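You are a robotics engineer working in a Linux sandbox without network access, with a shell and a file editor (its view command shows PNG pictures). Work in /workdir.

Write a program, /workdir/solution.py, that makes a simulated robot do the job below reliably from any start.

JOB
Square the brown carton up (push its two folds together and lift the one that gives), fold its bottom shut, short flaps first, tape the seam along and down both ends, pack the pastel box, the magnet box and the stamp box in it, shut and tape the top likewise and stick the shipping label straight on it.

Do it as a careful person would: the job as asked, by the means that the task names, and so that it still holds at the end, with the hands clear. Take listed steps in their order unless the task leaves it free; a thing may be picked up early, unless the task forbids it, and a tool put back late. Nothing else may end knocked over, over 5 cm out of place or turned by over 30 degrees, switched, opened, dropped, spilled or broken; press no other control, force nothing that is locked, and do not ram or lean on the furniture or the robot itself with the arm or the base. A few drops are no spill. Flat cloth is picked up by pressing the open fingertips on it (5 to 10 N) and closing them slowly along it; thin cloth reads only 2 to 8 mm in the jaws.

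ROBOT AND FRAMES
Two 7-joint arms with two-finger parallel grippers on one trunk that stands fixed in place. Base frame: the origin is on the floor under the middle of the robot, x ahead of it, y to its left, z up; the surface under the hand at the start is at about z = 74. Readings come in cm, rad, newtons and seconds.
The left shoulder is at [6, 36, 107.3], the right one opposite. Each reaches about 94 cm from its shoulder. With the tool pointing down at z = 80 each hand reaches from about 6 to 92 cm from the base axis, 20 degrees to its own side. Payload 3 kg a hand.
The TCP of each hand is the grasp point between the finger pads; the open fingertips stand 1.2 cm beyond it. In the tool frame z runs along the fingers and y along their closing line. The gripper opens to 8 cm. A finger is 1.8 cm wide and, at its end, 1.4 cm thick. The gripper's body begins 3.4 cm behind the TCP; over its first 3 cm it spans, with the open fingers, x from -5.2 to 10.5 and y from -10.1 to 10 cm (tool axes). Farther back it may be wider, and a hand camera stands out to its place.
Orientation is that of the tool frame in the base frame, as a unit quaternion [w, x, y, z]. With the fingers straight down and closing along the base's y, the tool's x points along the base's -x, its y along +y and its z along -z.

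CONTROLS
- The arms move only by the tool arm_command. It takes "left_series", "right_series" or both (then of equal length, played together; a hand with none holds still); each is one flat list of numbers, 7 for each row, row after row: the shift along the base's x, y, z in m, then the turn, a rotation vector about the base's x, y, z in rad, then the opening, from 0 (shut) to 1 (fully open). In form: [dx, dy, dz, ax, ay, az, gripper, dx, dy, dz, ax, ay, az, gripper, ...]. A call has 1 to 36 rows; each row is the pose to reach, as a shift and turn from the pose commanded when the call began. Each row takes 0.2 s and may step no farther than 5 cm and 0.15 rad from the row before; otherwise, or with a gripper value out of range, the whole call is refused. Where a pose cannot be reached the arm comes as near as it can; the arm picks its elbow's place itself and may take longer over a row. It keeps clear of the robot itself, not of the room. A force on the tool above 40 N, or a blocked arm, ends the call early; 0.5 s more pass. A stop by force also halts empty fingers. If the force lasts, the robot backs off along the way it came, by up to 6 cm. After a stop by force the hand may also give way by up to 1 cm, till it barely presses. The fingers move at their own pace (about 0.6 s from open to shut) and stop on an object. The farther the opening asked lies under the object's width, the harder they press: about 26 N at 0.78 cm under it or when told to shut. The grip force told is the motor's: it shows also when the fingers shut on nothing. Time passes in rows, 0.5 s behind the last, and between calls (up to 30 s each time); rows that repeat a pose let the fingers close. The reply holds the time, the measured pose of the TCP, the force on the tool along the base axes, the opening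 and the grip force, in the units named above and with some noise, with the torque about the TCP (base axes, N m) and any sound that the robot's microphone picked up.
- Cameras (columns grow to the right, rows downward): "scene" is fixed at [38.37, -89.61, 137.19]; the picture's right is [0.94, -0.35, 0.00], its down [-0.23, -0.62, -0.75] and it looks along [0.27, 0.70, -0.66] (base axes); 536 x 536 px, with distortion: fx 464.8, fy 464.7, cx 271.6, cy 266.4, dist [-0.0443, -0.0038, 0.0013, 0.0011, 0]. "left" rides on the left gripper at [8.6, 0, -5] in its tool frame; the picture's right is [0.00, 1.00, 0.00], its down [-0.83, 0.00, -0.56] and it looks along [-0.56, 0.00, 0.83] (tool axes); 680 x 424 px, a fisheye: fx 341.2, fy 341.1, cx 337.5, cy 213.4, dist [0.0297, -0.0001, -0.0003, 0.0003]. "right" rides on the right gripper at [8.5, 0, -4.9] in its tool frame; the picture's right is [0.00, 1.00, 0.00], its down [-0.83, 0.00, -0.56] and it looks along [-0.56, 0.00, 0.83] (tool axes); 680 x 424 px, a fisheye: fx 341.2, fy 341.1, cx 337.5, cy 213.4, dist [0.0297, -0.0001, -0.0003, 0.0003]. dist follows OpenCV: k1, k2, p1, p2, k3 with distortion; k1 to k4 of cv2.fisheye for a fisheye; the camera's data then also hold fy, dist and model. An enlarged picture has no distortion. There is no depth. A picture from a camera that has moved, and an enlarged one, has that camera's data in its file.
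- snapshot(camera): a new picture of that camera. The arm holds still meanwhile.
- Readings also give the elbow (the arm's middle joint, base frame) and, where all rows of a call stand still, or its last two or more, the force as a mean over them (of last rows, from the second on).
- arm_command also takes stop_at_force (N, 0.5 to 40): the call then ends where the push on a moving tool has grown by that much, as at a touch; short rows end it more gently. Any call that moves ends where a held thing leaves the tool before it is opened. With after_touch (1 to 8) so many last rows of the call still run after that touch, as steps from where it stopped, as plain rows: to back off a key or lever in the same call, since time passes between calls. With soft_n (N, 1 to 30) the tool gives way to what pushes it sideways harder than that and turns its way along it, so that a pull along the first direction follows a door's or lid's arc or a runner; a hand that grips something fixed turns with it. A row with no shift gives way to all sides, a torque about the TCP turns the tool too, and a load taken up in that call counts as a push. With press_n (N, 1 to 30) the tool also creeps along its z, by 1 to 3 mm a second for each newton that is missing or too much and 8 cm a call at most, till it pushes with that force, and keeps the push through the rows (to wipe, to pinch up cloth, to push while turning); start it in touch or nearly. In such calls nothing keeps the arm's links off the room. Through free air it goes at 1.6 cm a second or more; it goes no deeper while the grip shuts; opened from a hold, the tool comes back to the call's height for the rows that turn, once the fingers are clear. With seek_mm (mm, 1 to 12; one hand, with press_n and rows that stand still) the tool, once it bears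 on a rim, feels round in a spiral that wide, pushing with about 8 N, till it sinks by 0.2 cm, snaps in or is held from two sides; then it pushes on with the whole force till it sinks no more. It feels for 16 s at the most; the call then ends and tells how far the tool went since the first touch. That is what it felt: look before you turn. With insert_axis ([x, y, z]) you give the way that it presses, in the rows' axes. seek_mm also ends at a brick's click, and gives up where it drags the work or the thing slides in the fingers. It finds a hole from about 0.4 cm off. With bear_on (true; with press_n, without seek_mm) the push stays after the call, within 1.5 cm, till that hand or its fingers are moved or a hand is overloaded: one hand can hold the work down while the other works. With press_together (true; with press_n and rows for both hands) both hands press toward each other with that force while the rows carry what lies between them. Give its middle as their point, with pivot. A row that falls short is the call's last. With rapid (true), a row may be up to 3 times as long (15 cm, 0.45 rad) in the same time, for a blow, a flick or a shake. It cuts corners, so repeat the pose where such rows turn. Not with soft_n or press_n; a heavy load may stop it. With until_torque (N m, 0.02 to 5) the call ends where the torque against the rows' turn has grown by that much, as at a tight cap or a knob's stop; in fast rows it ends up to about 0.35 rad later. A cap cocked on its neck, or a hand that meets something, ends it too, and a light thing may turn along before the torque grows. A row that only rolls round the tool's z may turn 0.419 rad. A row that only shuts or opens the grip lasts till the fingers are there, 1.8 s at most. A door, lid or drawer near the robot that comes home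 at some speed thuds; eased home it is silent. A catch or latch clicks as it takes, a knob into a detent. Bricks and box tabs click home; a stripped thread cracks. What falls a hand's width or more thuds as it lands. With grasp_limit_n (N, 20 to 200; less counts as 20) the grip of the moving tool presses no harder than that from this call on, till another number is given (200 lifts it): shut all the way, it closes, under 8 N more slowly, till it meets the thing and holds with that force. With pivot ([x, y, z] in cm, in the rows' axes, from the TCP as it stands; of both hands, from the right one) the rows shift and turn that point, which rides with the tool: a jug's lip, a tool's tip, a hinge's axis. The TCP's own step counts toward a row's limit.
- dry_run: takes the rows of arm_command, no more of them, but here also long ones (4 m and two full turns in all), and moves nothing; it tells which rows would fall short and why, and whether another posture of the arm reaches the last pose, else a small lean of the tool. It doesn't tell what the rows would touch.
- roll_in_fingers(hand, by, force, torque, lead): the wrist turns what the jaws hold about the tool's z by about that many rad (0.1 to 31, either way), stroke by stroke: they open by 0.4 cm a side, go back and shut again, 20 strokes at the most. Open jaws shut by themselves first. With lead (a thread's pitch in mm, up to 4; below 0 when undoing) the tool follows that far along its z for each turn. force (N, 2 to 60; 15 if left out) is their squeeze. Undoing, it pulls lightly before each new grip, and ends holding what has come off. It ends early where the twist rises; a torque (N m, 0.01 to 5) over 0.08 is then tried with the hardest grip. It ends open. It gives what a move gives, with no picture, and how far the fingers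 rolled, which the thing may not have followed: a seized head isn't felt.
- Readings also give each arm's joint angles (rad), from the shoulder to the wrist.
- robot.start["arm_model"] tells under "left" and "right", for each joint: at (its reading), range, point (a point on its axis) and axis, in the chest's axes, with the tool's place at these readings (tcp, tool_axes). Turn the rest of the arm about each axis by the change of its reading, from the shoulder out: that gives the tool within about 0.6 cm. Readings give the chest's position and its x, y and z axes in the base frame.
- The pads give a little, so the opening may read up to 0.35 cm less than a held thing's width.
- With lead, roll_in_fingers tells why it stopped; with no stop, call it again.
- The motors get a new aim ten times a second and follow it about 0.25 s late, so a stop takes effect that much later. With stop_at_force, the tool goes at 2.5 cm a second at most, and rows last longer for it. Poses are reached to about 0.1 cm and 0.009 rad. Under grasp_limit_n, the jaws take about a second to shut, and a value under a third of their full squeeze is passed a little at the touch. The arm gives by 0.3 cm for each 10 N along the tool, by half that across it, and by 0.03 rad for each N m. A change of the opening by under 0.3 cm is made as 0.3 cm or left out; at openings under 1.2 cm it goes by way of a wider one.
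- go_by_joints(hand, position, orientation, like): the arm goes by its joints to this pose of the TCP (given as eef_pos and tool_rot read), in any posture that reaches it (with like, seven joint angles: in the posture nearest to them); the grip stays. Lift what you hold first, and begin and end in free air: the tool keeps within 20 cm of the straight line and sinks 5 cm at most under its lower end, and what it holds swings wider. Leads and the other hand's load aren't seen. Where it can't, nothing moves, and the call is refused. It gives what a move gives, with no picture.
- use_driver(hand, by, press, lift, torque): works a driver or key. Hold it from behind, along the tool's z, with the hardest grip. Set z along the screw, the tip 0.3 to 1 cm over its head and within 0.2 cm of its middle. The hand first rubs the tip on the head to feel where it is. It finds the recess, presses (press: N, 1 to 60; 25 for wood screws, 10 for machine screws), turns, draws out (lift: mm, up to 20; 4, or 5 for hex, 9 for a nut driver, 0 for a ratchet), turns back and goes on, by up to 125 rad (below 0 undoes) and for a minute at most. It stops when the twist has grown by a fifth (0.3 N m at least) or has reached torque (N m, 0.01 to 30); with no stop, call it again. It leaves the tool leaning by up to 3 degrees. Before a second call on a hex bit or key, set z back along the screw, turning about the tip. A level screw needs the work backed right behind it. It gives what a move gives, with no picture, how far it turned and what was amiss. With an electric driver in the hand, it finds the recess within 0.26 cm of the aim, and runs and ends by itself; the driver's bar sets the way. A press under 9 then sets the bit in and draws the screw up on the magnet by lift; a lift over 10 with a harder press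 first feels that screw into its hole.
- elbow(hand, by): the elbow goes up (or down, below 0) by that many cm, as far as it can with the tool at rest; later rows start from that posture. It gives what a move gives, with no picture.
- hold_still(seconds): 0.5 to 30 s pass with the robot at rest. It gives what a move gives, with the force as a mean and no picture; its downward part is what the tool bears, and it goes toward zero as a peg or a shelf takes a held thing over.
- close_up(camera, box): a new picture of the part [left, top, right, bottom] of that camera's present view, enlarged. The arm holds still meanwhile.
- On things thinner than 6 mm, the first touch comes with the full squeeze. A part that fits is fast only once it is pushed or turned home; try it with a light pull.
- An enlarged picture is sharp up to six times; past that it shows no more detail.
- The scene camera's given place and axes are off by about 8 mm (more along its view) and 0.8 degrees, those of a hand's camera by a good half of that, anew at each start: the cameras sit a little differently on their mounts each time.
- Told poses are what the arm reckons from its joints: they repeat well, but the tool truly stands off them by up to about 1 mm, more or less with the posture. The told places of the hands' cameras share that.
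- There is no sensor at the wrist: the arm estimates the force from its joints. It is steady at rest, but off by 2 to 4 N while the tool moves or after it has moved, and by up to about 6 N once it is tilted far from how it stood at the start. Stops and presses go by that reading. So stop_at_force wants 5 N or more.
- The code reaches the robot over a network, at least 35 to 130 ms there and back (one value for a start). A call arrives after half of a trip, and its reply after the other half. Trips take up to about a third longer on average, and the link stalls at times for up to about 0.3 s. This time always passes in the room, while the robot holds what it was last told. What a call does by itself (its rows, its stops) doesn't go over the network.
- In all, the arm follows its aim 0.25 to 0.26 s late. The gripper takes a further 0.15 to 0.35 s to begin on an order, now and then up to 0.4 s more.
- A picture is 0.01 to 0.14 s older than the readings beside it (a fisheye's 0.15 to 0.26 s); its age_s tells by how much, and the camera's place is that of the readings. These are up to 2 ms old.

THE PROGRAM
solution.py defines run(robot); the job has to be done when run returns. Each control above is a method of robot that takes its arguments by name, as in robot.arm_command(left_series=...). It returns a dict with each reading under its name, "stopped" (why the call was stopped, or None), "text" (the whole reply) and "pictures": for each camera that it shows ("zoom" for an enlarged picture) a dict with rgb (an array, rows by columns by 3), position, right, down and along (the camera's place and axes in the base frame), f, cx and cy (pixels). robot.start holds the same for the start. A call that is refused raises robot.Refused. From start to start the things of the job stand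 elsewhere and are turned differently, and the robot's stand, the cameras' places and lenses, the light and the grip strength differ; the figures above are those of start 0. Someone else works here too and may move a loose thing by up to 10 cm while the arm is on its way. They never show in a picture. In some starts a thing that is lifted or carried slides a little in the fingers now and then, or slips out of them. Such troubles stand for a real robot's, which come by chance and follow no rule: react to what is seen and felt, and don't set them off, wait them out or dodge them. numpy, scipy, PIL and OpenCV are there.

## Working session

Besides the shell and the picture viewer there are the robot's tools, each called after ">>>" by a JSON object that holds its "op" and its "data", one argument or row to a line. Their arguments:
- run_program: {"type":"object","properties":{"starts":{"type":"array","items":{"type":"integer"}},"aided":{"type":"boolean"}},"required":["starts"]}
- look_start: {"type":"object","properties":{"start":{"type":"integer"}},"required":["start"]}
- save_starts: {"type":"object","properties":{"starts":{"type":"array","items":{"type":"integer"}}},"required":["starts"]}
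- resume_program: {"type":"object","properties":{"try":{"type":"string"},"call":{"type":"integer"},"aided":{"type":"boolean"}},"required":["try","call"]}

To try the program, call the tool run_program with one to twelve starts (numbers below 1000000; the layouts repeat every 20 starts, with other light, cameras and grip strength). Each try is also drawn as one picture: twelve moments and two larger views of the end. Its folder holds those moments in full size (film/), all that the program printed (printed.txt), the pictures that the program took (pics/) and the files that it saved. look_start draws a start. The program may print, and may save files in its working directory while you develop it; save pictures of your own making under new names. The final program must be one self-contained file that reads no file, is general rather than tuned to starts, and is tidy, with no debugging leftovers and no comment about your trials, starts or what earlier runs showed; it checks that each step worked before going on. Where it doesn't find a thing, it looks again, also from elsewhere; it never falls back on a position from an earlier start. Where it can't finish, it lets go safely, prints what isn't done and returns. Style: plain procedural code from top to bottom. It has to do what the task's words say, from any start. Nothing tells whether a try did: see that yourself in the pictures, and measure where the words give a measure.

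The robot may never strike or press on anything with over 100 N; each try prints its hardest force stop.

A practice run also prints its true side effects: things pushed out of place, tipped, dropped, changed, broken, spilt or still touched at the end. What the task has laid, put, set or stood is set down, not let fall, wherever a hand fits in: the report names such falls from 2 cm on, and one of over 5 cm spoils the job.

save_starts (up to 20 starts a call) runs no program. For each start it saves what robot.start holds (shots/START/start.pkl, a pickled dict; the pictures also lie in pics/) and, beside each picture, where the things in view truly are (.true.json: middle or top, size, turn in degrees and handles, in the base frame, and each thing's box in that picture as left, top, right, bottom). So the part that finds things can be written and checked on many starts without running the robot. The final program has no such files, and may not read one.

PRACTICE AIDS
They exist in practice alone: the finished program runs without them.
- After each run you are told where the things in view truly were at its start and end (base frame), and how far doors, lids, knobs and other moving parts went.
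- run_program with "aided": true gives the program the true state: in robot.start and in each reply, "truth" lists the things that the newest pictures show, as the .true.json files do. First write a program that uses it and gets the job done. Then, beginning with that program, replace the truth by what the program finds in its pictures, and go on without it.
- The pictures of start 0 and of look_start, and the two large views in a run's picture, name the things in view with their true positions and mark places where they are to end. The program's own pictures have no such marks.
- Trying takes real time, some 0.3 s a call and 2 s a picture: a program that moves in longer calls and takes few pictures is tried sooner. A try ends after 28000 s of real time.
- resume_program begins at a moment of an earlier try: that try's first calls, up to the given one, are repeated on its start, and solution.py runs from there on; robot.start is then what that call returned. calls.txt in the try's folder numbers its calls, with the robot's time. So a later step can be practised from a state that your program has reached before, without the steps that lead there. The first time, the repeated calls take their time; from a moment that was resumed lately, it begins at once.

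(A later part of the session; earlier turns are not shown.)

```bash
cd /workdir; cat src/f_steps.py
```

```text
# ---------------------------------------------------------------- steps that recur

HIGH = TABLE + 35           # a height at which the hands pass over everything
CARRYING = TABLE + 25       # and one at which a box or the tape gun does
ASIDE = {'left': [(V(40, 50, HIGH), down(0), 8)], 'right': [(V(35, -58, HIGH), down(40), 8)]}
ALL_ROUND = [down(yaw) @ rot(Y, lean) for yaw in range(0, 360, 45) for lean in (-20, 0, 20)]


def part(ways, first, last=None):
    return {hand: points[first:last] for hand, points in ways.items()}


def play(ways, doing, **options):
    need(move(ways, **options), 'a hand was stopped while ' + doing)


def overhead(hand, way, height=HIGH):
    """A way point raised to a height, and drawn toward the shoulder as far as the reach demands."""
    p, R = V(*way[0][:2], max(way[0][2], height)), way[1]
    inward = unit((SHOULDER * V(1, dict(SIDES)[hand], 1) - p) * V(1, 1, 0))
    p = min((p + inward * d for d in range(0, 13, 2)), key=lambda q: max(posture(hand, q, R)[0], 2.5))
    return (p,) + tuple(way[1:])


def rise(*hands):
    low = {h: [raised(aim(h), 4), overhead(h, aim(h))] for h in hands if aim(h)[0][2] < HIGH - 4}
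    if low:
        move(low)


def hover(ways, height=HIGH):
    """Brings the hands over their first way points, high above the work and well apart; tells whether they got there."""
    rise(*ways)
    first = {hand: points[0] for hand, points in ways.items()}
    across = (first['left'][0] - first['right'][0]) * V(1, 1, 0) if len(first) == 2 else Y * 99
    apart = unit(across) * max(0, 17 - np.linalg.norm(across) / 2)
    goal = {h: overhead(h, (first[h][0] + s * apart, *first[h][1:]), height) for h, s in SIDES if h in first}
    order = sorted(goal, key=lambda h: -np.linalg.norm(goal[h][0] - pos(HANDS[h == 'left'])))
    for last_try in (False, False, True):
        for hand, s in SIDES:
            if last_try and aim(hand)[0][2] > HIGH - 4:
                fly(hand, (V(40, s * 45, HIGH), down(0)))
        if all([fly(hand, goal[hand], first[hand], last_try) for hand in order]):
            return True
    return False


def approach(ways):
    """Brings the hands to their first way points from above; tells whether they got there untouched.

    Arms that are in each other's way up there come down one after the other.
    """
    over = hover(ways)
    if over:
        move({h: [overhead(h, points[0]), raised(points[0], 4)] for h, points in ways.items()})
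    if len(ways) == 2 and (not over or 'other arm' in S['read']['text']):
        hover({'right': ASIDE['right']})
        return all([approach({hand: ways[hand]}) for hand in HANDS])
    return over and move(part(ways, 0, 1), stop_at_force=12)


def carry(hand, p, R, height=CARRYING):
    """Takes what a hand holds over the work to above a pose, turning it the way round that the wrist allows."""
    start, held = aim(hand)
    q = posture(hand, *overhead(hand, (p, R), height))[1]
    roll = 0 if q is None else dict(SIDES)[hand] * np.degrees(q[6] - S['read'][hand + '_joint angles'][6])
    turn = roll + wrap(azimuth(R[:, 1]) - azimuth(held[:, 1]) - roll)
    steps = np.linspace(0, 1, 1 + int(max(abs(turn) / 20, np.linalg.norm((p - start)[:2]) / 6)))
    path = [(start + (p - start) * t * V(1, 1, 0), rot(Z, turn * t) @ held) for t in steps] + [(p, R)]
    if go(hand, overhead(hand, path[0], TABLE + 13), *[overhead(hand, way, height) for way in path], step=3, turn=7):
        return True
    if width(hand) < 1.5:
        return False
    rise(hand)
    return fly(hand, overhead(hand, (p, R)), (p, R)) and go(hand, overhead(hand, (p, R), height), step=3)


def look_from_home():
    """Pictures of the carton from both sides. A box that they show in another place is booked there."""
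    hover(home_ways(*S['carton'][:2]))
    pictures = [snap(hand) for hand in HANDS]
    for name, (place, _) in S['boxes'].items():
        found = find_box(pictures, name)
        if found and np.hypot(*(found[0] - place)[:2]) > 1.5:
            S['boxes'][name] = found
    return pictures


def look_around(yaw, tilt, x, z):
    """A picture from each hand, over its own half of the table."""
    hover(pair(lambda s: [(V(x, s * 24 - 18, z), rot(Z, s * yaw) @ rot(Y, tilt) @ down(0), 8)]), z)
    return [snap(hand) for hand in HANDS]


def search(find, what, pictures=()):
    """Looks for a thing, from one further place after another until it is found."""
    found = find(pictures) if pictures else None
    for view in ((0, 20, 50, 118), (0, 25, 60, 114), (0, 10, 42, 114), (40, 15, 52, 114)):
        if found is None:
            pictures = list(pictures[-2:]) + look_around(*view)
            found = find(pictures)
    need(found is not None, what + ' was not found')
    return found


def look_at_carton(top, flaps, angle=None):
    """Books where the standing carton is; returns its frame, the angle of its walls and its flaps."""
    def find(pictures):
        q, fill = find_standing(pictures, S['carton'], top, flaps, angle)
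        return q if fill > 0.45 else None

    S['pictures'] = look_from_home()
    q = search(find, 'the standing carton', S['pictures'])
    S['carton'] = q[:3]
    return site(*q[:3]), q[3], q[4:]


def press_to(hand, newtons):
    for _ in range(4):
        missing = newtons - force(hand)[2]
        if missing > 3:
            shift(hand, -Z * min(0.4, missing * 0.025))


def drag_path(start, goal, burden_at):
    """A curve between two places on the table that keeps a thing clear of the others."""
    def path(bow):
        return [start + (goal - start) * t + V(*bow, 0) * 4 * t * (1 - t) for t in np.linspace(0, 1, 9)]
    return path(climb(lambda bow: -sum(burden_at(site(*q)) for q in path(bow)) - 0.05 * bow @ bow, (0, 0), V(3, 3), 3)[0])


def drag(path, blocks, height, grips, opening, newtons, hands=HANDS):
    """Presses the fingertips on a thing and takes it along a path, side by side if there is room.

    The grips to choose from are rotations in the thing's frame.
    """
    def way(place, up):
        return tips_at(site(*place), Z * (height + up), R, opening)

    choices, course = [], (path[-1] - path[0])[:2]
    for hand in hands:
        for R in grips:
            in_file = (way(path[4], 0)[1][:2, 1] @ course) ** 2 / (course @ course + 0.1)
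            choices.append((burden({hand: [way(place, 0) for place in path[::4]]}, blocks, 1.2) + 2 * in_file, hand, R))
    _, hand, R = min(choices, key=lambda choice: choice[0])
    if approach({hand: [way(path[0], 0.8)]}):
        go(hand, way(path[0], -0.1), step=0.3)
        press_to(hand, newtons + 1)
        up = to_base(aim(hand), Z * TIP)[2] - TABLE - height
        go(hand, *[way(place, up) for place in path[1:]], step=1.2, turn=4)
    shift(hand, Z * 6)


def slide_carton(burden_at, yaw, top, flaps, walls):
    """Slides the carton between both hands to where the next step is easy, and returns its frame."""
    B = site(*S['carton'])
    for _ in range(3):
        path = [site(*place) for place in best_slide(burden_at, S['carton'], yaw, walls)]
        if approach(pair(lambda s: [wall_way(B, s, *walls, 1.8)])):
            move(pair(lambda s: [wall_way(B, s, *walls, -0.3)]), step=0.6)
            if move(pair(lambda s: [wall_way(A, s, *walls, -0.3) for A in path[1:]]), step=1.2, turn=5):
                B = path[-1]
        S['carton'] = V(*(pos('left') + pos('right'))[:2] / 2, azimuth(pos('left') - pos('right')) - 90)
        move(pair(lambda s: [wall_way(site(*S['carton']), s, walls[0] + up, walls[1], 2.5) for up in (0, 8)]))
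        B, _, flaps = look_at_carton(top, flaps)
        if burden_at(B) < burden_at(path[-1]) + 3 and abs(wrap(S['carton'][2] - plan_of(path[-1])[2])) < 8:
            return B, flaps
    raise Failed('the carton could not be slid to its place')


# ---------------------------------------------------------------- the job

def survey():
    rise(*HANDS)
    pictures = [p for view in ((0, 20, 50, 118), (50, 10, 50, 110), (-90, 10, 50, 108)) for p in look_around(*view)]
    learn_cast(pictures)
    calibrate(pictures)
    S['table'] = find_table(pictures)
    S['card'] = search(find_card, 'the instruction card', pictures)
    S['gun'] = S['gun rest'] = search(lambda seen: find_gun(seen, False), 'the tape gun', pictures)
    S['label'] = search(find_label, 'the label', pictures)
    S['boxes'] = {name: search(lambda seen: find_box(seen, name), 'the ' + name, pictures) for name in BOXES}
    S['carton'] = search(find_flat, 'the flat carton', pictures)


def look_at_lying():
    def find(pictures):
        q, fill = find_lying(pictures, S['carton'])
        return q if fill > 0.6 else None

    q = search(find, 'the lying carton', look_from_home())
    S['carton'] = q[:3]
    return site(*q[:3]), q[3]


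def open_carton():
    """Draws the flat carton clear of the other things, pushes its folds together and lifts one."""
    drags = 0
    for _ in range(8):
        F, angle = look_at_lying()
        if angle > 45:
            S['angle'] = angle
            return
        goal = best_place(opening_burden, S['carton'], 0)
        if drags < 4 and opening_burden(F) > opening_burden(site(*goal)) + 1.5:
            drags += 1
            path = drag_path(S['carton'], goal, lambda B: room_burden(B, FLAT, (1,), 10))
            drag(path, obstacles(), 1.25, (down(90), down(-90)), 8, 10)
            S['carton'] = goal
            continue
        ways = fold_ways(F, angle)
        if approach(ways):
            move(part(ways, 1), step=1.0)
        move({h: [(aim(h)[0] + F[1] @ V(0, out, 0.5),), (aim(h)[0] + F[1] @ V(0, 2 * out, 8),)]
              for h, out in zip(HANDS, (0, -1.2))}, step=2)
    raise Failed('the flat carton did not open')


def stand_up():
    """Stands the opened carton on its top flaps, and opens it anew if it gets away."""
    for _ in range(3):
        F = site(*S['carton'])
        goal = best_place(lambda B: standing_burden(F, B), S['carton'], 80)
        ways = stand_up_ways(F, S['angle'], site(*goal))
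        if approach(ways) and move(part(ways, 1, 3), step=2):
            grip('left', 0)
        stands = 0.15 < width('left') < 2 and move(part(ways, 3, -1), step=2.5, turn=6) and width('left') > 0.15
        if stands:
            go('left', ways['left'][-1], step=0.7)
        grip('left', 4)
        shift('left', -7 * aim('left')[1][:, 2])
        if stands:
            S['carton'] = goal
            return
        open_carton()
    raise Failed('the carton could not be stood up')


def square_up():
    """Bends the standing carton past square and back, and sets it down where its flaps are easy to fold."""
    angle = 65
    for _ in range(6):
        B, angle, _ = look_at_carton(BOTTOM_UP, UPRIGHT, angle)
        start = S['carton']
        wall, goal = (1, best_place(folding_burden, start, 60)) if angle > 76 else (-1, start)
        if abs(angle - 90) < 6 and abs(goal[2] - start[2]) < 8 and folding_burden(B) < folding_burden(site(*goal)) + 1.5:
            return
        stages = [(site(*(start + (goal - start) * t)), angle) for t in np.linspace(0, 1, 6)]
        stages += [(site(*goal), a) for a in (*np.linspace(angle, 140, 8), *[140] * 8, *np.linspace(140, 90, 6))]
        if (approach(pair(lambda s: [pinch_way(B, s, wall, angle, back=4, opening=4)]))
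                and move(pair(lambda s: [pinch_way(B, s, wall, angle, opening=4)]), stop_at_force=10)):
            move({h: [(None, None, 0)] for h in HANDS})
            if min(width(h) for h in HANDS) > 0.15:
                move(pair(lambda s: [pinch_way(A, s, wall, a, lift=0.5) for A, a in stages] + [pinch_way(site(*goal), s, wall, 90)]),
                     step=1.5, turn=5)
                S['carton'], angle = goal, 90
        move({h: [(None, None, 4)] for h in HANDS})
        move({h: [(aim(h)[0] - 5 * aim(h)[1][:, 2],)] for h in HANDS})
    raise Failed('the carton did not stay square')


def crease(ways, seconds):
    """Bends flaps, holds them so that the folds set, and leaves them by the last three way points."""
    if approach(ways) and move(part(ways, 1, -3), step=1.5):
        wait(seconds)
        move(part(ways, -3), step=1.5)


def fold_short_flaps(top, flaps):
    B = site(*S['carton'])
    for _ in range(3):
        crease(short_flap_ways(B, top, max(0, -min(flaps[2:]))), 5)
        B, _, flaps = look_at_carton(top, (*flaps[:2], 90, 90))
        if min(flaps[2:]) > 50:
            return flaps
    raise Failed('the short flaps did not stay folded')


def fold_bottom():
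    S['flaps'] = fold_short_flaps(BOTTOM_UP, UPRIGHT)


def hold_shut(B, top, flaps):
    """Shuts the long flaps with both hands and leaves the left one holding them down."""
    ways = shut_long_ways(B, top, np.clip(min(flaps[:2]), -5, 40))
    approach(ways)
    play(part(ways, 1), 'shutting the long flaps', step=1.5)
    press_to('right', 14)
    go('left', flap_way((to_base(B, X * 4.5), B[1]), 1, (7.67, top - 0.2), 45, 5, gap=3), hold_way(B, top, 3, 10))
    go('left', hold_way(B, top, 2.5, 4.5), hold_way(B, top, 0.8, 2), hold_way(B, top, 0, 0.6), step=1.2)
    go('left', hold_way(B, top, 0, -0.3), step=0.5)
    press_to('left', 22)
    go('right', raised(aim('right'), 3), (aim('right')[0] + B[1] @ V(0, -10, 14),))


def check_gun():
    if width('right') < 1.5:
        raise Slipped('the tape gun slipped out of the fingers')


def lay_gun_flat(G, height):
    """Takes a standing tape gun by its roll and leans it over in its resting place, where it sinks onto its side plate."""
    if approach({'right': [way_in(G, V(HUB[0], 0, 9), down(0), 8)]}):
        grip('right', 0)
    if 4 < width('right') < 7:
        p, R, _ = way_in(site(*S['gun rest']), V(HUB[0], -1.5, 7.7), rot(X, -42) @ down(0))
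        carry('right', p, R, height)
        go('right', (p + 2.5 * Z,), step=3)
        check_gun()
        go('right', (p,), step=0.5, stop_at_force=6)
        S['gun'] = S['gun rest']
    grip('right', 8)
    shift('right', -9 * aim('right')[1][:, 2], step=1)


def take_gun(top):
    """Takes the tape gun by its handle and lifts it over its resting place; first lays it flat and clear if need be."""
    blocks = obstacles('gun') + [(site(*S['carton']), (*-HALF, 0), (*HALF, top + 3))]
    for attempt in range(8):
        hover({'right': [way_in(site(*S['gun'][:3]), X * (-10 - 3 * (attempt % 3)), down(0), 5)]})
        place = find_gun([snap('right')])
        if place is None:
            continue
        S['gun'], G = place, lying_gun(*place)
        back = V(*(S['gun rest'] - place)[:2], 0)
        height = CARRYING if np.linalg.norm(back) < 15 else HIGH
        if place[3] == STANDING:
            lay_gun_flat(G, height)
            continue
        way = gun_way(G, 5) if place[3] > 0 else turning_way(*place, 5)
        if np.linalg.norm(back) > 4 and burden({'right': [way]}, blocks, 1.5) > 1.5:
            back *= min(1, 12 / np.linalg.norm(back))
            hub = to_base(G, HUB)
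            drag([V(*hub[:2], place[2]) + back * t for t in np.linspace(0, 1, 9)], blocks, hub[2] - TABLE, ALL_ROUND, 3.5, 9, ['right'])
< truncated lines 337-358 >
...pening)

    air, level = site(45, -6, -45), (V(54, -42, HIGH + 8), down(70))
    hover({'left': [left(6, 90, 5)]})
    go('right', level, right(8), right(0), step=3, turn=6)
    check_gun()
    go('left', left(0, 90, 5), step=2)
    grip('left', 0)
    if width('left') > 1.5:
        grip('right', 5)
        go('right', right(11, 5))
        go('left', left(0, 0), left(0, -90))
        go('right', right(0, 5), step=2)
        grip('right', 0)
    grip('left', 5)
    shift('left', Z * 6)
    go('right', right(8), level, step=3, turn=6)
    check_gun()
    carry('right', *turning_way(*S['gun rest'])[:2])


def return_gun():
    way = gun_way(site(*S['gun rest'])) if S['gun'][3] > 0 else turning_way(*S['gun rest'])
    go('right', raised(way, 22), raised(way, 2), step=3, turn=6)
    check_gun()
    go('right', raised(way, -0.6), step=0.5, stop_at_force=6)
    grip('right', 5)
    shift('right', Z * 10)
    S['gun'] = S['gun rest']


def raise_gun(B, top):
    """Takes the tape gun and turns it upright beside the carton; takes it anew if it has slid in the fingers."""
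    p, R, _ = gun_way(gun_frame(B, top, *TAPE_NEAR[0]))
    for last_try in (False, False, False, True):
        take_gun(top)
        go('right', (p - B[1][:, 1] * 12, R), step=2.5, turn=6)
        check_gun()
        if last_try or handle_width(snap('right')) > 0.68 * S['handle']:
            return
        return_gun()


def roll(B, top, *stages, push=0.0, lead=0.0, step=0.8, turn=3.5):
    """Leads the roller through stages of its way; returns the moment on the hand, which a push toward +x raises.

    With a lead, the hand is turned that much ahead of the gun, which gives in a weak grip and pries the jaws apart.
    """
    ways = [gun_way(gun_frame(B, top, *stage, push)) for stage in stages]
    go('right', *[(p, rot(B[1][:, 1], lead) @ R) for p, R, _ in ways], step=step, turn=turn)
    check_gun()
    return -V(*S['read']['right_wrist_torque']) @ B[1][:, 1]


def tape_far_wall(B, top, handle, free, firmness):
    """Presses the tape's end on, rolls it up the wall and lifts the roller over the ends of the flaps."""
    lead = 0.0
    for up, more in ((-5.3, 3.5), (-5.3, 3.5), (-5.3, 1), (-4.5, 1), (-3.5, 1), (-2.3, 1), (-0.8, 0)):
        if roll(B, top, (11.7, up, 5), lead=lead) - free < 1.05 * firmness:
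            lead += more * firmness if width('right') > handle + 0.03 else 0.6
    roll(B, top, *TAPE_OVER)


def tape_seam(B, top, handle, weight):
    """Rolls along the seam with an even force, the left hand making way; returns the push that this needs."""
    push, askew = -1.7, np.clip(9 * (width('right') - handle), 0, 1.2)
    for x in (10.2 - askew, 8.5, 4, -4, -10.5):
        for _ in range(10):
            roll(B, top, (x, 1, 5), push=push)
            snagged = width('right') > handle + 0.25
            missing = -20 if snagged else 12 - (force('right')[2] - weight)
            if abs(missing) < 4:
                break
            push = np.clip(push + np.clip(missing * 0.028, -0.5, 0.35), -2.5, 1)
        if x == 4:
            go('left', hold_way(B, top, 0, 4), steady_way(B, top, 5), steady_way(B, top, 0.7), step=2)
            go('left', steady_way(B, top, -0.4), step=0.5)
            press_to('left', 25)
    return push


def tape_near_wall(B, top, free, push, firmness):
    """Swings the gun round the edge, presses the roller against the wall, rolls down it and cuts the tape off."""
    free = max(free - 0.35, roll(B, top, *TAPE_ROUND, push=push))
    handle = width('right')
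    for x in np.arange(-13.25, -11.4, 0.25):
        if free - roll(B, top, (x, -1.6, 58), push=push) > 0.55 * firmness or width('right') > handle + 0.14 * firmness:
            break
    roll(B, top, (x + 0.3, -5.2, 58), *TAPE_CUT[:2], push=push)
    roll(B, top, *TAPE_CUT[2:], push=push, step=2, turn=7)


def run_tape(B, top, firmness):
    """Tapes up the far end wall, along the seam and down the near end wall."""
    free = roll(B, top, *TAPE_NEAR, step=2.5, turn=6)
    handle, weight = width('right'), force('right')[2]
    tape_far_wall(B, top, handle, free, firmness)
    tape_near_wall(B, top, free, tape_seam(B, top, handle, weight), firmness)
    shift('left', B[1] @ V(0, 8, 14))


def taped(B, top):
    """Whether the tape shows all along the seam and down both ends."""
    if not tape_shows(S['pictures'], B, [(x, 0, top) for x in np.arange(-9.5, 9.6, 1.9)]):
        return False
    hover(end_ways(B, top))
    move(end_ways(B, top))
    return all([tape_shows([snap(hand)], B, [(s * HALF[0], 0, top - d) for d in (1, 2, 3, 3.8)]) for hand, s in SIDES])


def fetch_gun(top):
    """Finds the tape gun where it has fallen and lays it back in its place, the right way up."""
    for _ in range(5):
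        grip('right', 5)
        S['gun'] = search(find_gun, 'the tape gun')
        if np.all(np.abs(S['gun'] - S['gun rest']) < (2, 2, 10, 1)):
            return
        hover({'left': ASIDE['left']})
        try:
            take_gun(top)
            if S['gun'][3] < 0:
                turn_gun()
            return_gun()
        except Slipped:
            pass
    raise Failed('the tape gun could not be laid back')


def seal(top, walls):
    """Shuts the long flaps and tapes them, anew if the tape gun slips or the tape leaves a gap."""
    firmness, place = 1.0, None
    for _ in range(6):
        if place is None or np.any(np.abs(S['carton'] - place) > (1.5, 1.5, 5)):
            B, S['flaps'] = slide_carton(lambda B: taping_burden(B, top), 18, top, S['flaps'], walls)
            place = S['carton']
        hold_shut(B, top, S['flaps'])
        laid = False
        try:
            raise_gun(B, top)
            run_tape(B, top, firmness)
            laid, firmness = True, min(firmness + 0.15, 1.3)
            return_gun()
        except Slipped:
            fetch_gun(top)
        B, _, S['flaps'] = look_at_carton(top, SHUT)
        if laid and np.mean(S['flaps'][:2]) > 66 and taped(B, top):
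            return
    raise Failed('the seam could not be taped')


def tape_bottom():
    seal(BOTTOM_UP, BOTTOM_WALLS)


def turn_over():
    B = slide_carton(tumbling_burden, -10, BOTTOM_UP, SHUT, BOTTOM_WALLS)[0]
    approach(tumble_ways(B, 0))
    for turned in (0, 90):
        ways = tumble_ways(B, turned)
        play(part(ways, 0, 1), 'reaching for the walls')
        play(part(ways, 1, 2), 'taking hold of the carton', step=0.6)
        play(part(ways, 2, -2), 'turning the carton over', step=2.5)
        play(part(ways, -2), 'setting the carton down', step=0.6)
    move(pair(lambda s: [tumble_way(B, s, (-4, 8.9), 180, 4, 12, 45)]))
    S['flaps'] = look_at_carton(TOP_UP, UPRIGHT)[2]


def draw_box_clear(name, flaps):
    """Draws a box over the table if it is awkward to take where it lies; tells whether it did."""
    B, (start, size) = site(*S['carton']), S['boxes'][name]
    blocks, carton = obstacles(name) + carton_blocks(B, flaps), carton_blocks(B)

    def room(A):
        balls = outline_balls(A, size[:2] / 2, (1,))
        return (3 * crowding(balls, blocks, 1.2) + 3 * max(0.0, S['table'][0] + 1.5 - balls[:, 0].min()) ** 2
                + 3 * max(0.0, balls[:, 1].max() + 1.5 - S['table'][2]) ** 2)

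    def ease(q):
        return -(box_grasp(name, q, carton)[0] + sum(room(site(*(start + (q - start) * t))) for t in (0.33, 0.67, 1))
                 + 0.01 * np.hypot(*(q - start)[:2]) ** 2 + 0.001 * (q[2] - start[2]) ** 2)

    here = box_grasp(name, start, carton)[0]
    if here < 2:
        return False
    tries = [start + V(r * cos(a), r * sin(a), 0) for r in (4, 9) for a in range(0, 360, 45)]
    goal = climb(ease, max(tries, key=ease), V(2, 2, 15), 2)[0]
    if box_grasp(name, goal, carton)[0] > here - 1:
        return False
    drag(drag_path(start, goal, room), blocks, size[2], ALL_ROUND, 1.6, 7)
    S['boxes'][name] = goal, size
    return True


def look_for_box(name, pictures=()):
    S['boxes'][name] = search(lambda seen: find_box(seen, name), 'the ' + name, pictures)


def open_top():
    """Slides the carton to where it is packed, makes room about it and bends its flaps out of the way."""
    B, flaps = slide_carton(packing_burden, 60, TOP_UP, S['flaps'], OPEN_WALLS)
    S['caution'] = 1.7
    for name in 2 * list(BOXES):
        if box_grasp(name, S['boxes'][name][0], carton_blocks(B))[0] > 2:
            look_for_box(name)
            draw_box_clear(name, flaps)
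    for _ in range(3):
        B, _, flaps = look_at_carton(TOP_UP, flaps)
        if max(flaps[:2]) < -45:
            S['flaps'] = flaps
            return
        crease(splay_long_ways(B), 2)
        crease(splay_short_ways(B), 0.5)
        flaps = SPLAYED
    raise Failed('the long flaps did not stay bent out')


def take_box(name):
    """Looks at a box from close by and lifts it; tells whether it is in the fingers."""
    place, size = S['boxes'][name]
    carton = carton_blocks(site(*S['carton']), S['flaps'])
    way = box_grasp(name, place, carton)[1]
    hover({'left': [way[:2] + (8,)], 'right': home_ways(*(S['carton'][:2] - V(0, 5)))['right']})
    go('left', raised(way, 19)[:2])
    found = find_box([snap('left')], name, place)
    if found is None or np.hypot(*(found[0] - place)[:2]) > 2:
        return False
    S['boxes'][name] = found
    way = box_grasp(name, found[0], carton)[1]
    go('left', raised(way, 4))
    if go('left', way, stop_at_force=8):
        grip('left', 0)
        if np.abs(width('left') - size[1:] + 0.1).min() < 0.5 and shift('left', Z * 3, step=1):
            return True
    grip('left', way[2])
    S['caution'] += 0.5
    return False


def lower_box(p, R):
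    """Lowers the left hand's box toward a pose till it rests."""
    go('left', (V(*p[:2], TABLE + 15.5), R), step=2.5)
    for _ in range(2):
        if width('left') > 2 and go('left', (p, R), step=1, stop_at_force=8):
            return


def put_box(name):
    """Sets the held box down in the carton, in its middle if there is room, or else where it was."""
    size, source = S['boxes'][name][1], raised(aim('left'), -3.2)
    highest = source[0][2] + TOP_UP + 1 - (size[1] + size[2] - width('left'))
    place = find_standing([snap('right')], S['carton'], TOP_UP, S['flaps'])[0][:3]
    if np.hypot(*(place - S['carton'])[:2]) > 0.8 or abs(place[2] - S['carton'][2]) > 3:
        S['carton'] = place
    for p, R in [packing_way(site(*S['carton']), x)[:2] for x in (0, 6, -6)] + [source]:
        if width('left') > 2 and carry('left', p, R):
            lower_box(p, R)
            if pos('left')[2] < highest:
                break
    need(width('left') < 2 or pos('left')[2] < highest, 'the %s could not be carried' % name)
    grip('left', width('left') + 1.2)
    go('left', (V(*aim('left')[0][:2], CARRYING),), step=2.5)


def pack():
    for name in BOXES:
        for _ in range(8):
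            if not draw_box_clear(name, S['flaps']) and take_box(name):
                put_box(name)
                B, _, S['flaps'] = look_at_carton(TOP_UP, S['flaps'])
                if shows_inside(S['pictures'], B, name):
                    break
            look_for_box(name)
        else:
            raise Failed('the %s could not be packed' % name)
        del S['boxes'][name]
        S['caution'] = 1.7


def fold_top():
    flaps = fold_short_flaps(TOP_UP, S['flaps'])
    for _ in range(3):
        crease(raise_long_ways(site(*S['carton']), flaps), 3)
        flaps = look_at_carton(TOP_UP, (35, 35, 90, 90))[2]
        if min(flaps[:2]) > 5:
            S['flaps'] = flaps
            return
    raise Failed('the long flaps did not stay folded')


def tape_top():
    seal(TOP_UP, TOP_WALLS)


def take_label(B):
    """Draws the label off its feeder with the left hand and brings it over the carton; returns the slew of the grip."""
    for attempt in range(4):
        L = site(*S['label'])
        hover({'left': [(to_base(L, X * -8), L[1] @ down(0), 8)], 'right': ASIDE['right']})
        S['label'] = search(find_label, 'the label', [snap('left')])
        L = site(*S['label'])
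        slew = min(range(-24, 25, 4), key=lambda slew: burden(every(peel_ways(L, slew), (0, 1, 6)), []) + abs(slew) / (3 + 4 * attempt))
        ways = peel_ways(L, slew)
        if approach(ways) and move(part(ways, 1, 2), stop_at_force=8):
            for way in ways['left'][2:5]:
                go('left', way, step=0.15)
                grip('left', way[2])
            if move(part(ways, 5), step=0.9) and move(part(laying_ways(B, slew), 0, 1), step=2.5, turn=6):
                hover({'right': home_ways(*(B[0][:2] + V(12, -3)))['right']})
                if label_hangs(snap('right'), laying_ways(B)['left'][0]):
                    return slew
        grip('left', 4)
        shift('left', -6 * aim('left')[1][:, 2])
    raise Failed('the label could not be taken')


def lay_label(B, slew):
    """Lays the label on the carton and draws the fingers off its glue; anew if it comes along with them."""
    ways = laying_ways(B, slew)
    for _ in range(4):
        play(part(ways, 1, 2), 'lowering the label', step=2.5)
        move(part(ways, 2, -3), step=0.5)
        move(part(ways, -3, -2), step=0.3)
        move(part(ways, -2), step=0.7)
        grip('left', 0)
        move(part(ways, 0, 1), step=2.5, turn=6)
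        if not label_hangs(snap('right'), laying_ways(B)['left'][0]):
            return
    raise Failed('the label did not come off the finger')


def press_label(B, place):
    """Presses the label on with both fingertips, step by step along it."""
    x, y, _ = to_frame(B, V(*place[:2], 0))
    spots = [press_way(B, TOP_UP, x + along, y, 0, 90, 30, 3) for along in (4.3, 1.4, -1.4, -4.3)]
    hover({'left': spots})
    for way in spots:
        go('left', raised(way, 1.2), step=3)
        go('left', raised(way, -0.2), step=0.4)
        press_to('left', 12)
        go('left', raised(way, 1.2))


def stick_label():
    B = slide_carton(labelling_burden, 0, TOP_UP, SHUT, TOP_WALLS)[0]
    lay_label(B, take_label(B))
    for pressed in (False, True):
        B = look_at_carton(TOP_UP, SHUT)[0]
        place = find_sheet(S['pictures'], *to_base(B, Y * LABEL_ASIDE)[:2], TOP_UP)
        need(place is not None and np.all(np.abs(to_frame(B, V(*place[:2], TABLE))[:2]) < HALF - 2), 'the label is not on the carton')
        if not pressed:
            press_label(B, place)
    need(abs(wrap(place[2] - S['carton'][2], 90)) < 8, 'the label is askew')


STEPS = [survey, open_carton, stand_up, square_up, fold_bottom, tape_bottom, turn_over, open_top, pack, fold_top, tape_top, stick_label]


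def let_go():
    """Sets down what the hands still hold and takes them clear of the work."""
    if S['opening']['right'] == 0 and width('right') > 1.5:
        rise('right')
        return_gun()
    shut = [h for h in HANDS if S['opening'][h] == 0]
    if shut:
        move({h: [(V(*aim(h)[0][:2], TABLE + 2),)] for h in shut}, stop_at_force=8)
        move({h: [(None, None, 7)] for h in shut})
    rise(*HANDS)
```

```bash
cd /workdir; sed -n 330,362p src/f_steps.py; cat src/z_run.py; cat src/d_clear.py
```

```text
            lay_gun_flat(G, height)
            continue
        way = gun_way(G, 5) if place[3] > 0 else turning_way(*place, 5)
        if np.linalg.norm(back) > 4 and burden({'right': [way]}, blocks, 1.5) > 1.5:
            back *= min(1, 12 / np.linalg.norm(back))
            hub = to_base(G, HUB)
            drag([V(*hub[:2], place[2]) + back * t for t in np.linspace(0, 1, 9)], blocks, hub[2] - TABLE, ALL_ROUND, 3.5, 9, ['right'])
            S['gun'] = place + V(*back, 0)
            continue
        go('right', raised(way, 12))
        if go('right', way, step=0.5, stop_at_force=8):
            grip('right', 0)
            if abs(width('right') - 2.15) < 0.4:
                S['handle'] = handle_width(snap('right'))
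                shift('right', Z * 3, step=0.7)
                p, R, _ = gun_way(site(*S['gun rest']))
                carry('right', p, R if place[3] > 0 else down(90), height)
                return check_gun()
        grip('right', 5)
    raise Failed('the tape gun could not be taken')


def turn_gun():
    """Lets the gun hang from the left hand, which turns it about, and takes it back from its other face."""
    def right(back, opening=0):
        return way_in(air, V(0, -back, 49), sideways(-1, 90), opening)

    def left(up, yaw, opening=0):
        return way_in(air, V(0, 0.3, 56.4 + up), down(yaw), opening)

    air, level = site(45, -6, -45), (V(54, -42, HIGH + 8), down(70))
    hover({'left': [left(6, 90, 5)]})
    go('right', level, right(8), right(0), step=3, turn=6)


def run(robot):
    begin(robot)
    for done, step in enumerate(STEPS):
        try:
            step()
        except Exception as trouble:
            print('Stopped: %s. Not done: %s.' % (trouble, ', '.join(s.__name__.replace('_', ' ') for s in STEPS[done:])))
            break
    else:
        print('The carton is packed, taped and labelled.')
    try:
        let_go()
    except (Failed, robot.Refused) as trouble:
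        print('The hands could not be taken clear: %s' % trouble)


# ---------------------------------------------------------------- keeping clear

BODY_BALLS = V(*[(0, y, z, 2.2) for y in np.linspace(-8.2, 8.2, 7) for z in (-5.6, -8.6)], (-3.4, 0, -6.6, 2.2),
               (5.5, 0, -7.5, 1.6), (9.8, 0, -7.1, 2.1), (0, 0, -14, 4.8), (0, 0, -20, 5.4))


def hand_balls(p, R, opening):
    """A hand as balls (x, y, z, radius); the first four are its fingers."""
    fingers = [(0, s * (opening / 2 + out), z, r) for s in (1, -1) for out, z, r in ((0.7, 0.3, 1.0), (1.3, -2, 1.6))]
    balls = np.vstack([fingers, BODY_BALLS])
    return np.column_stack([to_base((p, R), balls[:, :3]), balls[:, 3]])


def arm_balls(elbow, wrist):
    return V(*[(*(wrist + (elbow - wrist) * t), 6.0) for t in (0, 0.2, 0.4, 0.6, 0.8, 1)])


def motor_ball(hand, p, R, wrist):
    """The wrist's motor, which stands out on the inner side of the forearm."""
    return V(*(wrist + 0.85 * dict(SIDES)[hand] * np.cross(wrist - p, R[:, 2])), 5.5)


def obstacles(*leave_out):
    """What stands about, as blocks (frame, low corner, high corner)."""
    card, gun, label = (site(*S[name]) for name in ('card', 'gun', 'label'))
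    things = {'card': [((card[0], card[1] @ rot(Y, CARD_LEAN)), (0, -21, 0), (8, 21, 31))],
              'trunk': [(site(0, 0, 0), (-8, -25, 26), (8, 25, 45)), (site(0, 0, 0), (-3, -3, -70), (3, 3, 26))],
              'gun': [(gun, (-15.4, -2.9, 0), (-2, -0.7, 4.5)), (gun, (-3.5, -4.6, 0), (9.2, 6.3, 5.8)),
                      (gun, (9, -6.3, 0), (15.4, 0, 5.8))],
              'label': [(label, (-3.4, -6, 0), (8.6, 6, LABEL_HEIGHT)), (label, (-5.7, -3.8, 7), (0, 3.8, LABEL_HEIGHT))]}
    for name, (place, size) in S['boxes'].items():
        things[name] = [(site(*place), (-size[0] / 2, -size[1] / 2, 0), (size[0] / 2, size[1] / 2, size[2]))]
    return [part for name, parts in things.items() if name not in leave_out for part in parts]


def carton_blocks(B, flaps=SPLAYED):
    """The carton with its top open, as blocks."""
    blocks = [(B, (*-HALF, 0), (*HALF, TOP_UP))]
    for yaw, out, half, flap in zip((90, -90, 0, 180), HALF[[1, 1, 0, 0]], HALF[[0, 0, 1, 1]], flaps):
        hinge = to_base(B, rot(Z, yaw) @ V(out, 0, TOP_UP - 0.4))
        blocks.append(((hinge, B[1] @ rot(Z, yaw) @ rot(Y, -flap)), (-0.3, -half, 0), (0.3, half, FLAP)))
    return blocks


def crowding(balls, blocks, margin):
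    """Grows as balls come nearer to blocks than the margin."""
    total = 0.0
    for B, low, high in blocks:
        local = to_frame(B, balls[:, :3])
        out = np.maximum(V(*low) - local, local - V(*high))
        gap = (np.linalg.norm(np.maximum(out, 0), axis=1) + np.minimum(out.max(1), 0) - balls[:, 3]).min()
        total += max(0.0, margin - gap) ** 2
    return total


def burden(ways, blocks, margin=2.0):
    """How awkward way points are: strain of the arms, and nearness to the table, to blocks and to each other."""
    total = 0.0
    for points in zip(*ways.values()):
        arms = []
        for hand, (p, R, opening) in zip(ways, points):
            strain, _, elbow, wrist = posture(hand, p, R)
            balls = hand_balls(p, R, opening)
            if elbow is not None:
                balls = np.vstack([balls[:-2], motor_ball(hand, p, R, wrist), balls[-2:], arm_balls(elbow, wrist)])
            low = (balls[4:, 2] - balls[4:, 3] - TABLE)[balls[4:, 0] + balls[4:, 3] > S['table'][0]].min(initial=9)
            total += max(0.0, strain - 0.7) + crowding(balls, blocks, margin) + max(0.0, 1.5 - low) ** 2
            arms.append(balls[-8:])
        if len(arms) == 2:
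            gap = np.linalg.norm(arms[0][:, None, :3] - arms[1][:, :3], axis=2) - arms[0][:, 3:] - arms[1][:, 3]
            total += max(0.0, 4 - gap.min()) ** 2
    return total


def outline_balls(B, half, heights):
    """The upright sides of a block on the table, as small balls."""
    t = np.linspace(-1, 1, 15)[:, None]
    ring = np.vstack([k * V(*a) + t * V(*b) for a, b in (((1, 0), (0, 1)), ((0, 1), (1, 0))) for k in (1, -1)]) * half
    points = np.vstack([np.column_stack([ring, np.full(len(ring), z)]) for z in heights])
    return np.column_stack([to_base(B, points), np.zeros(len(points))])
```

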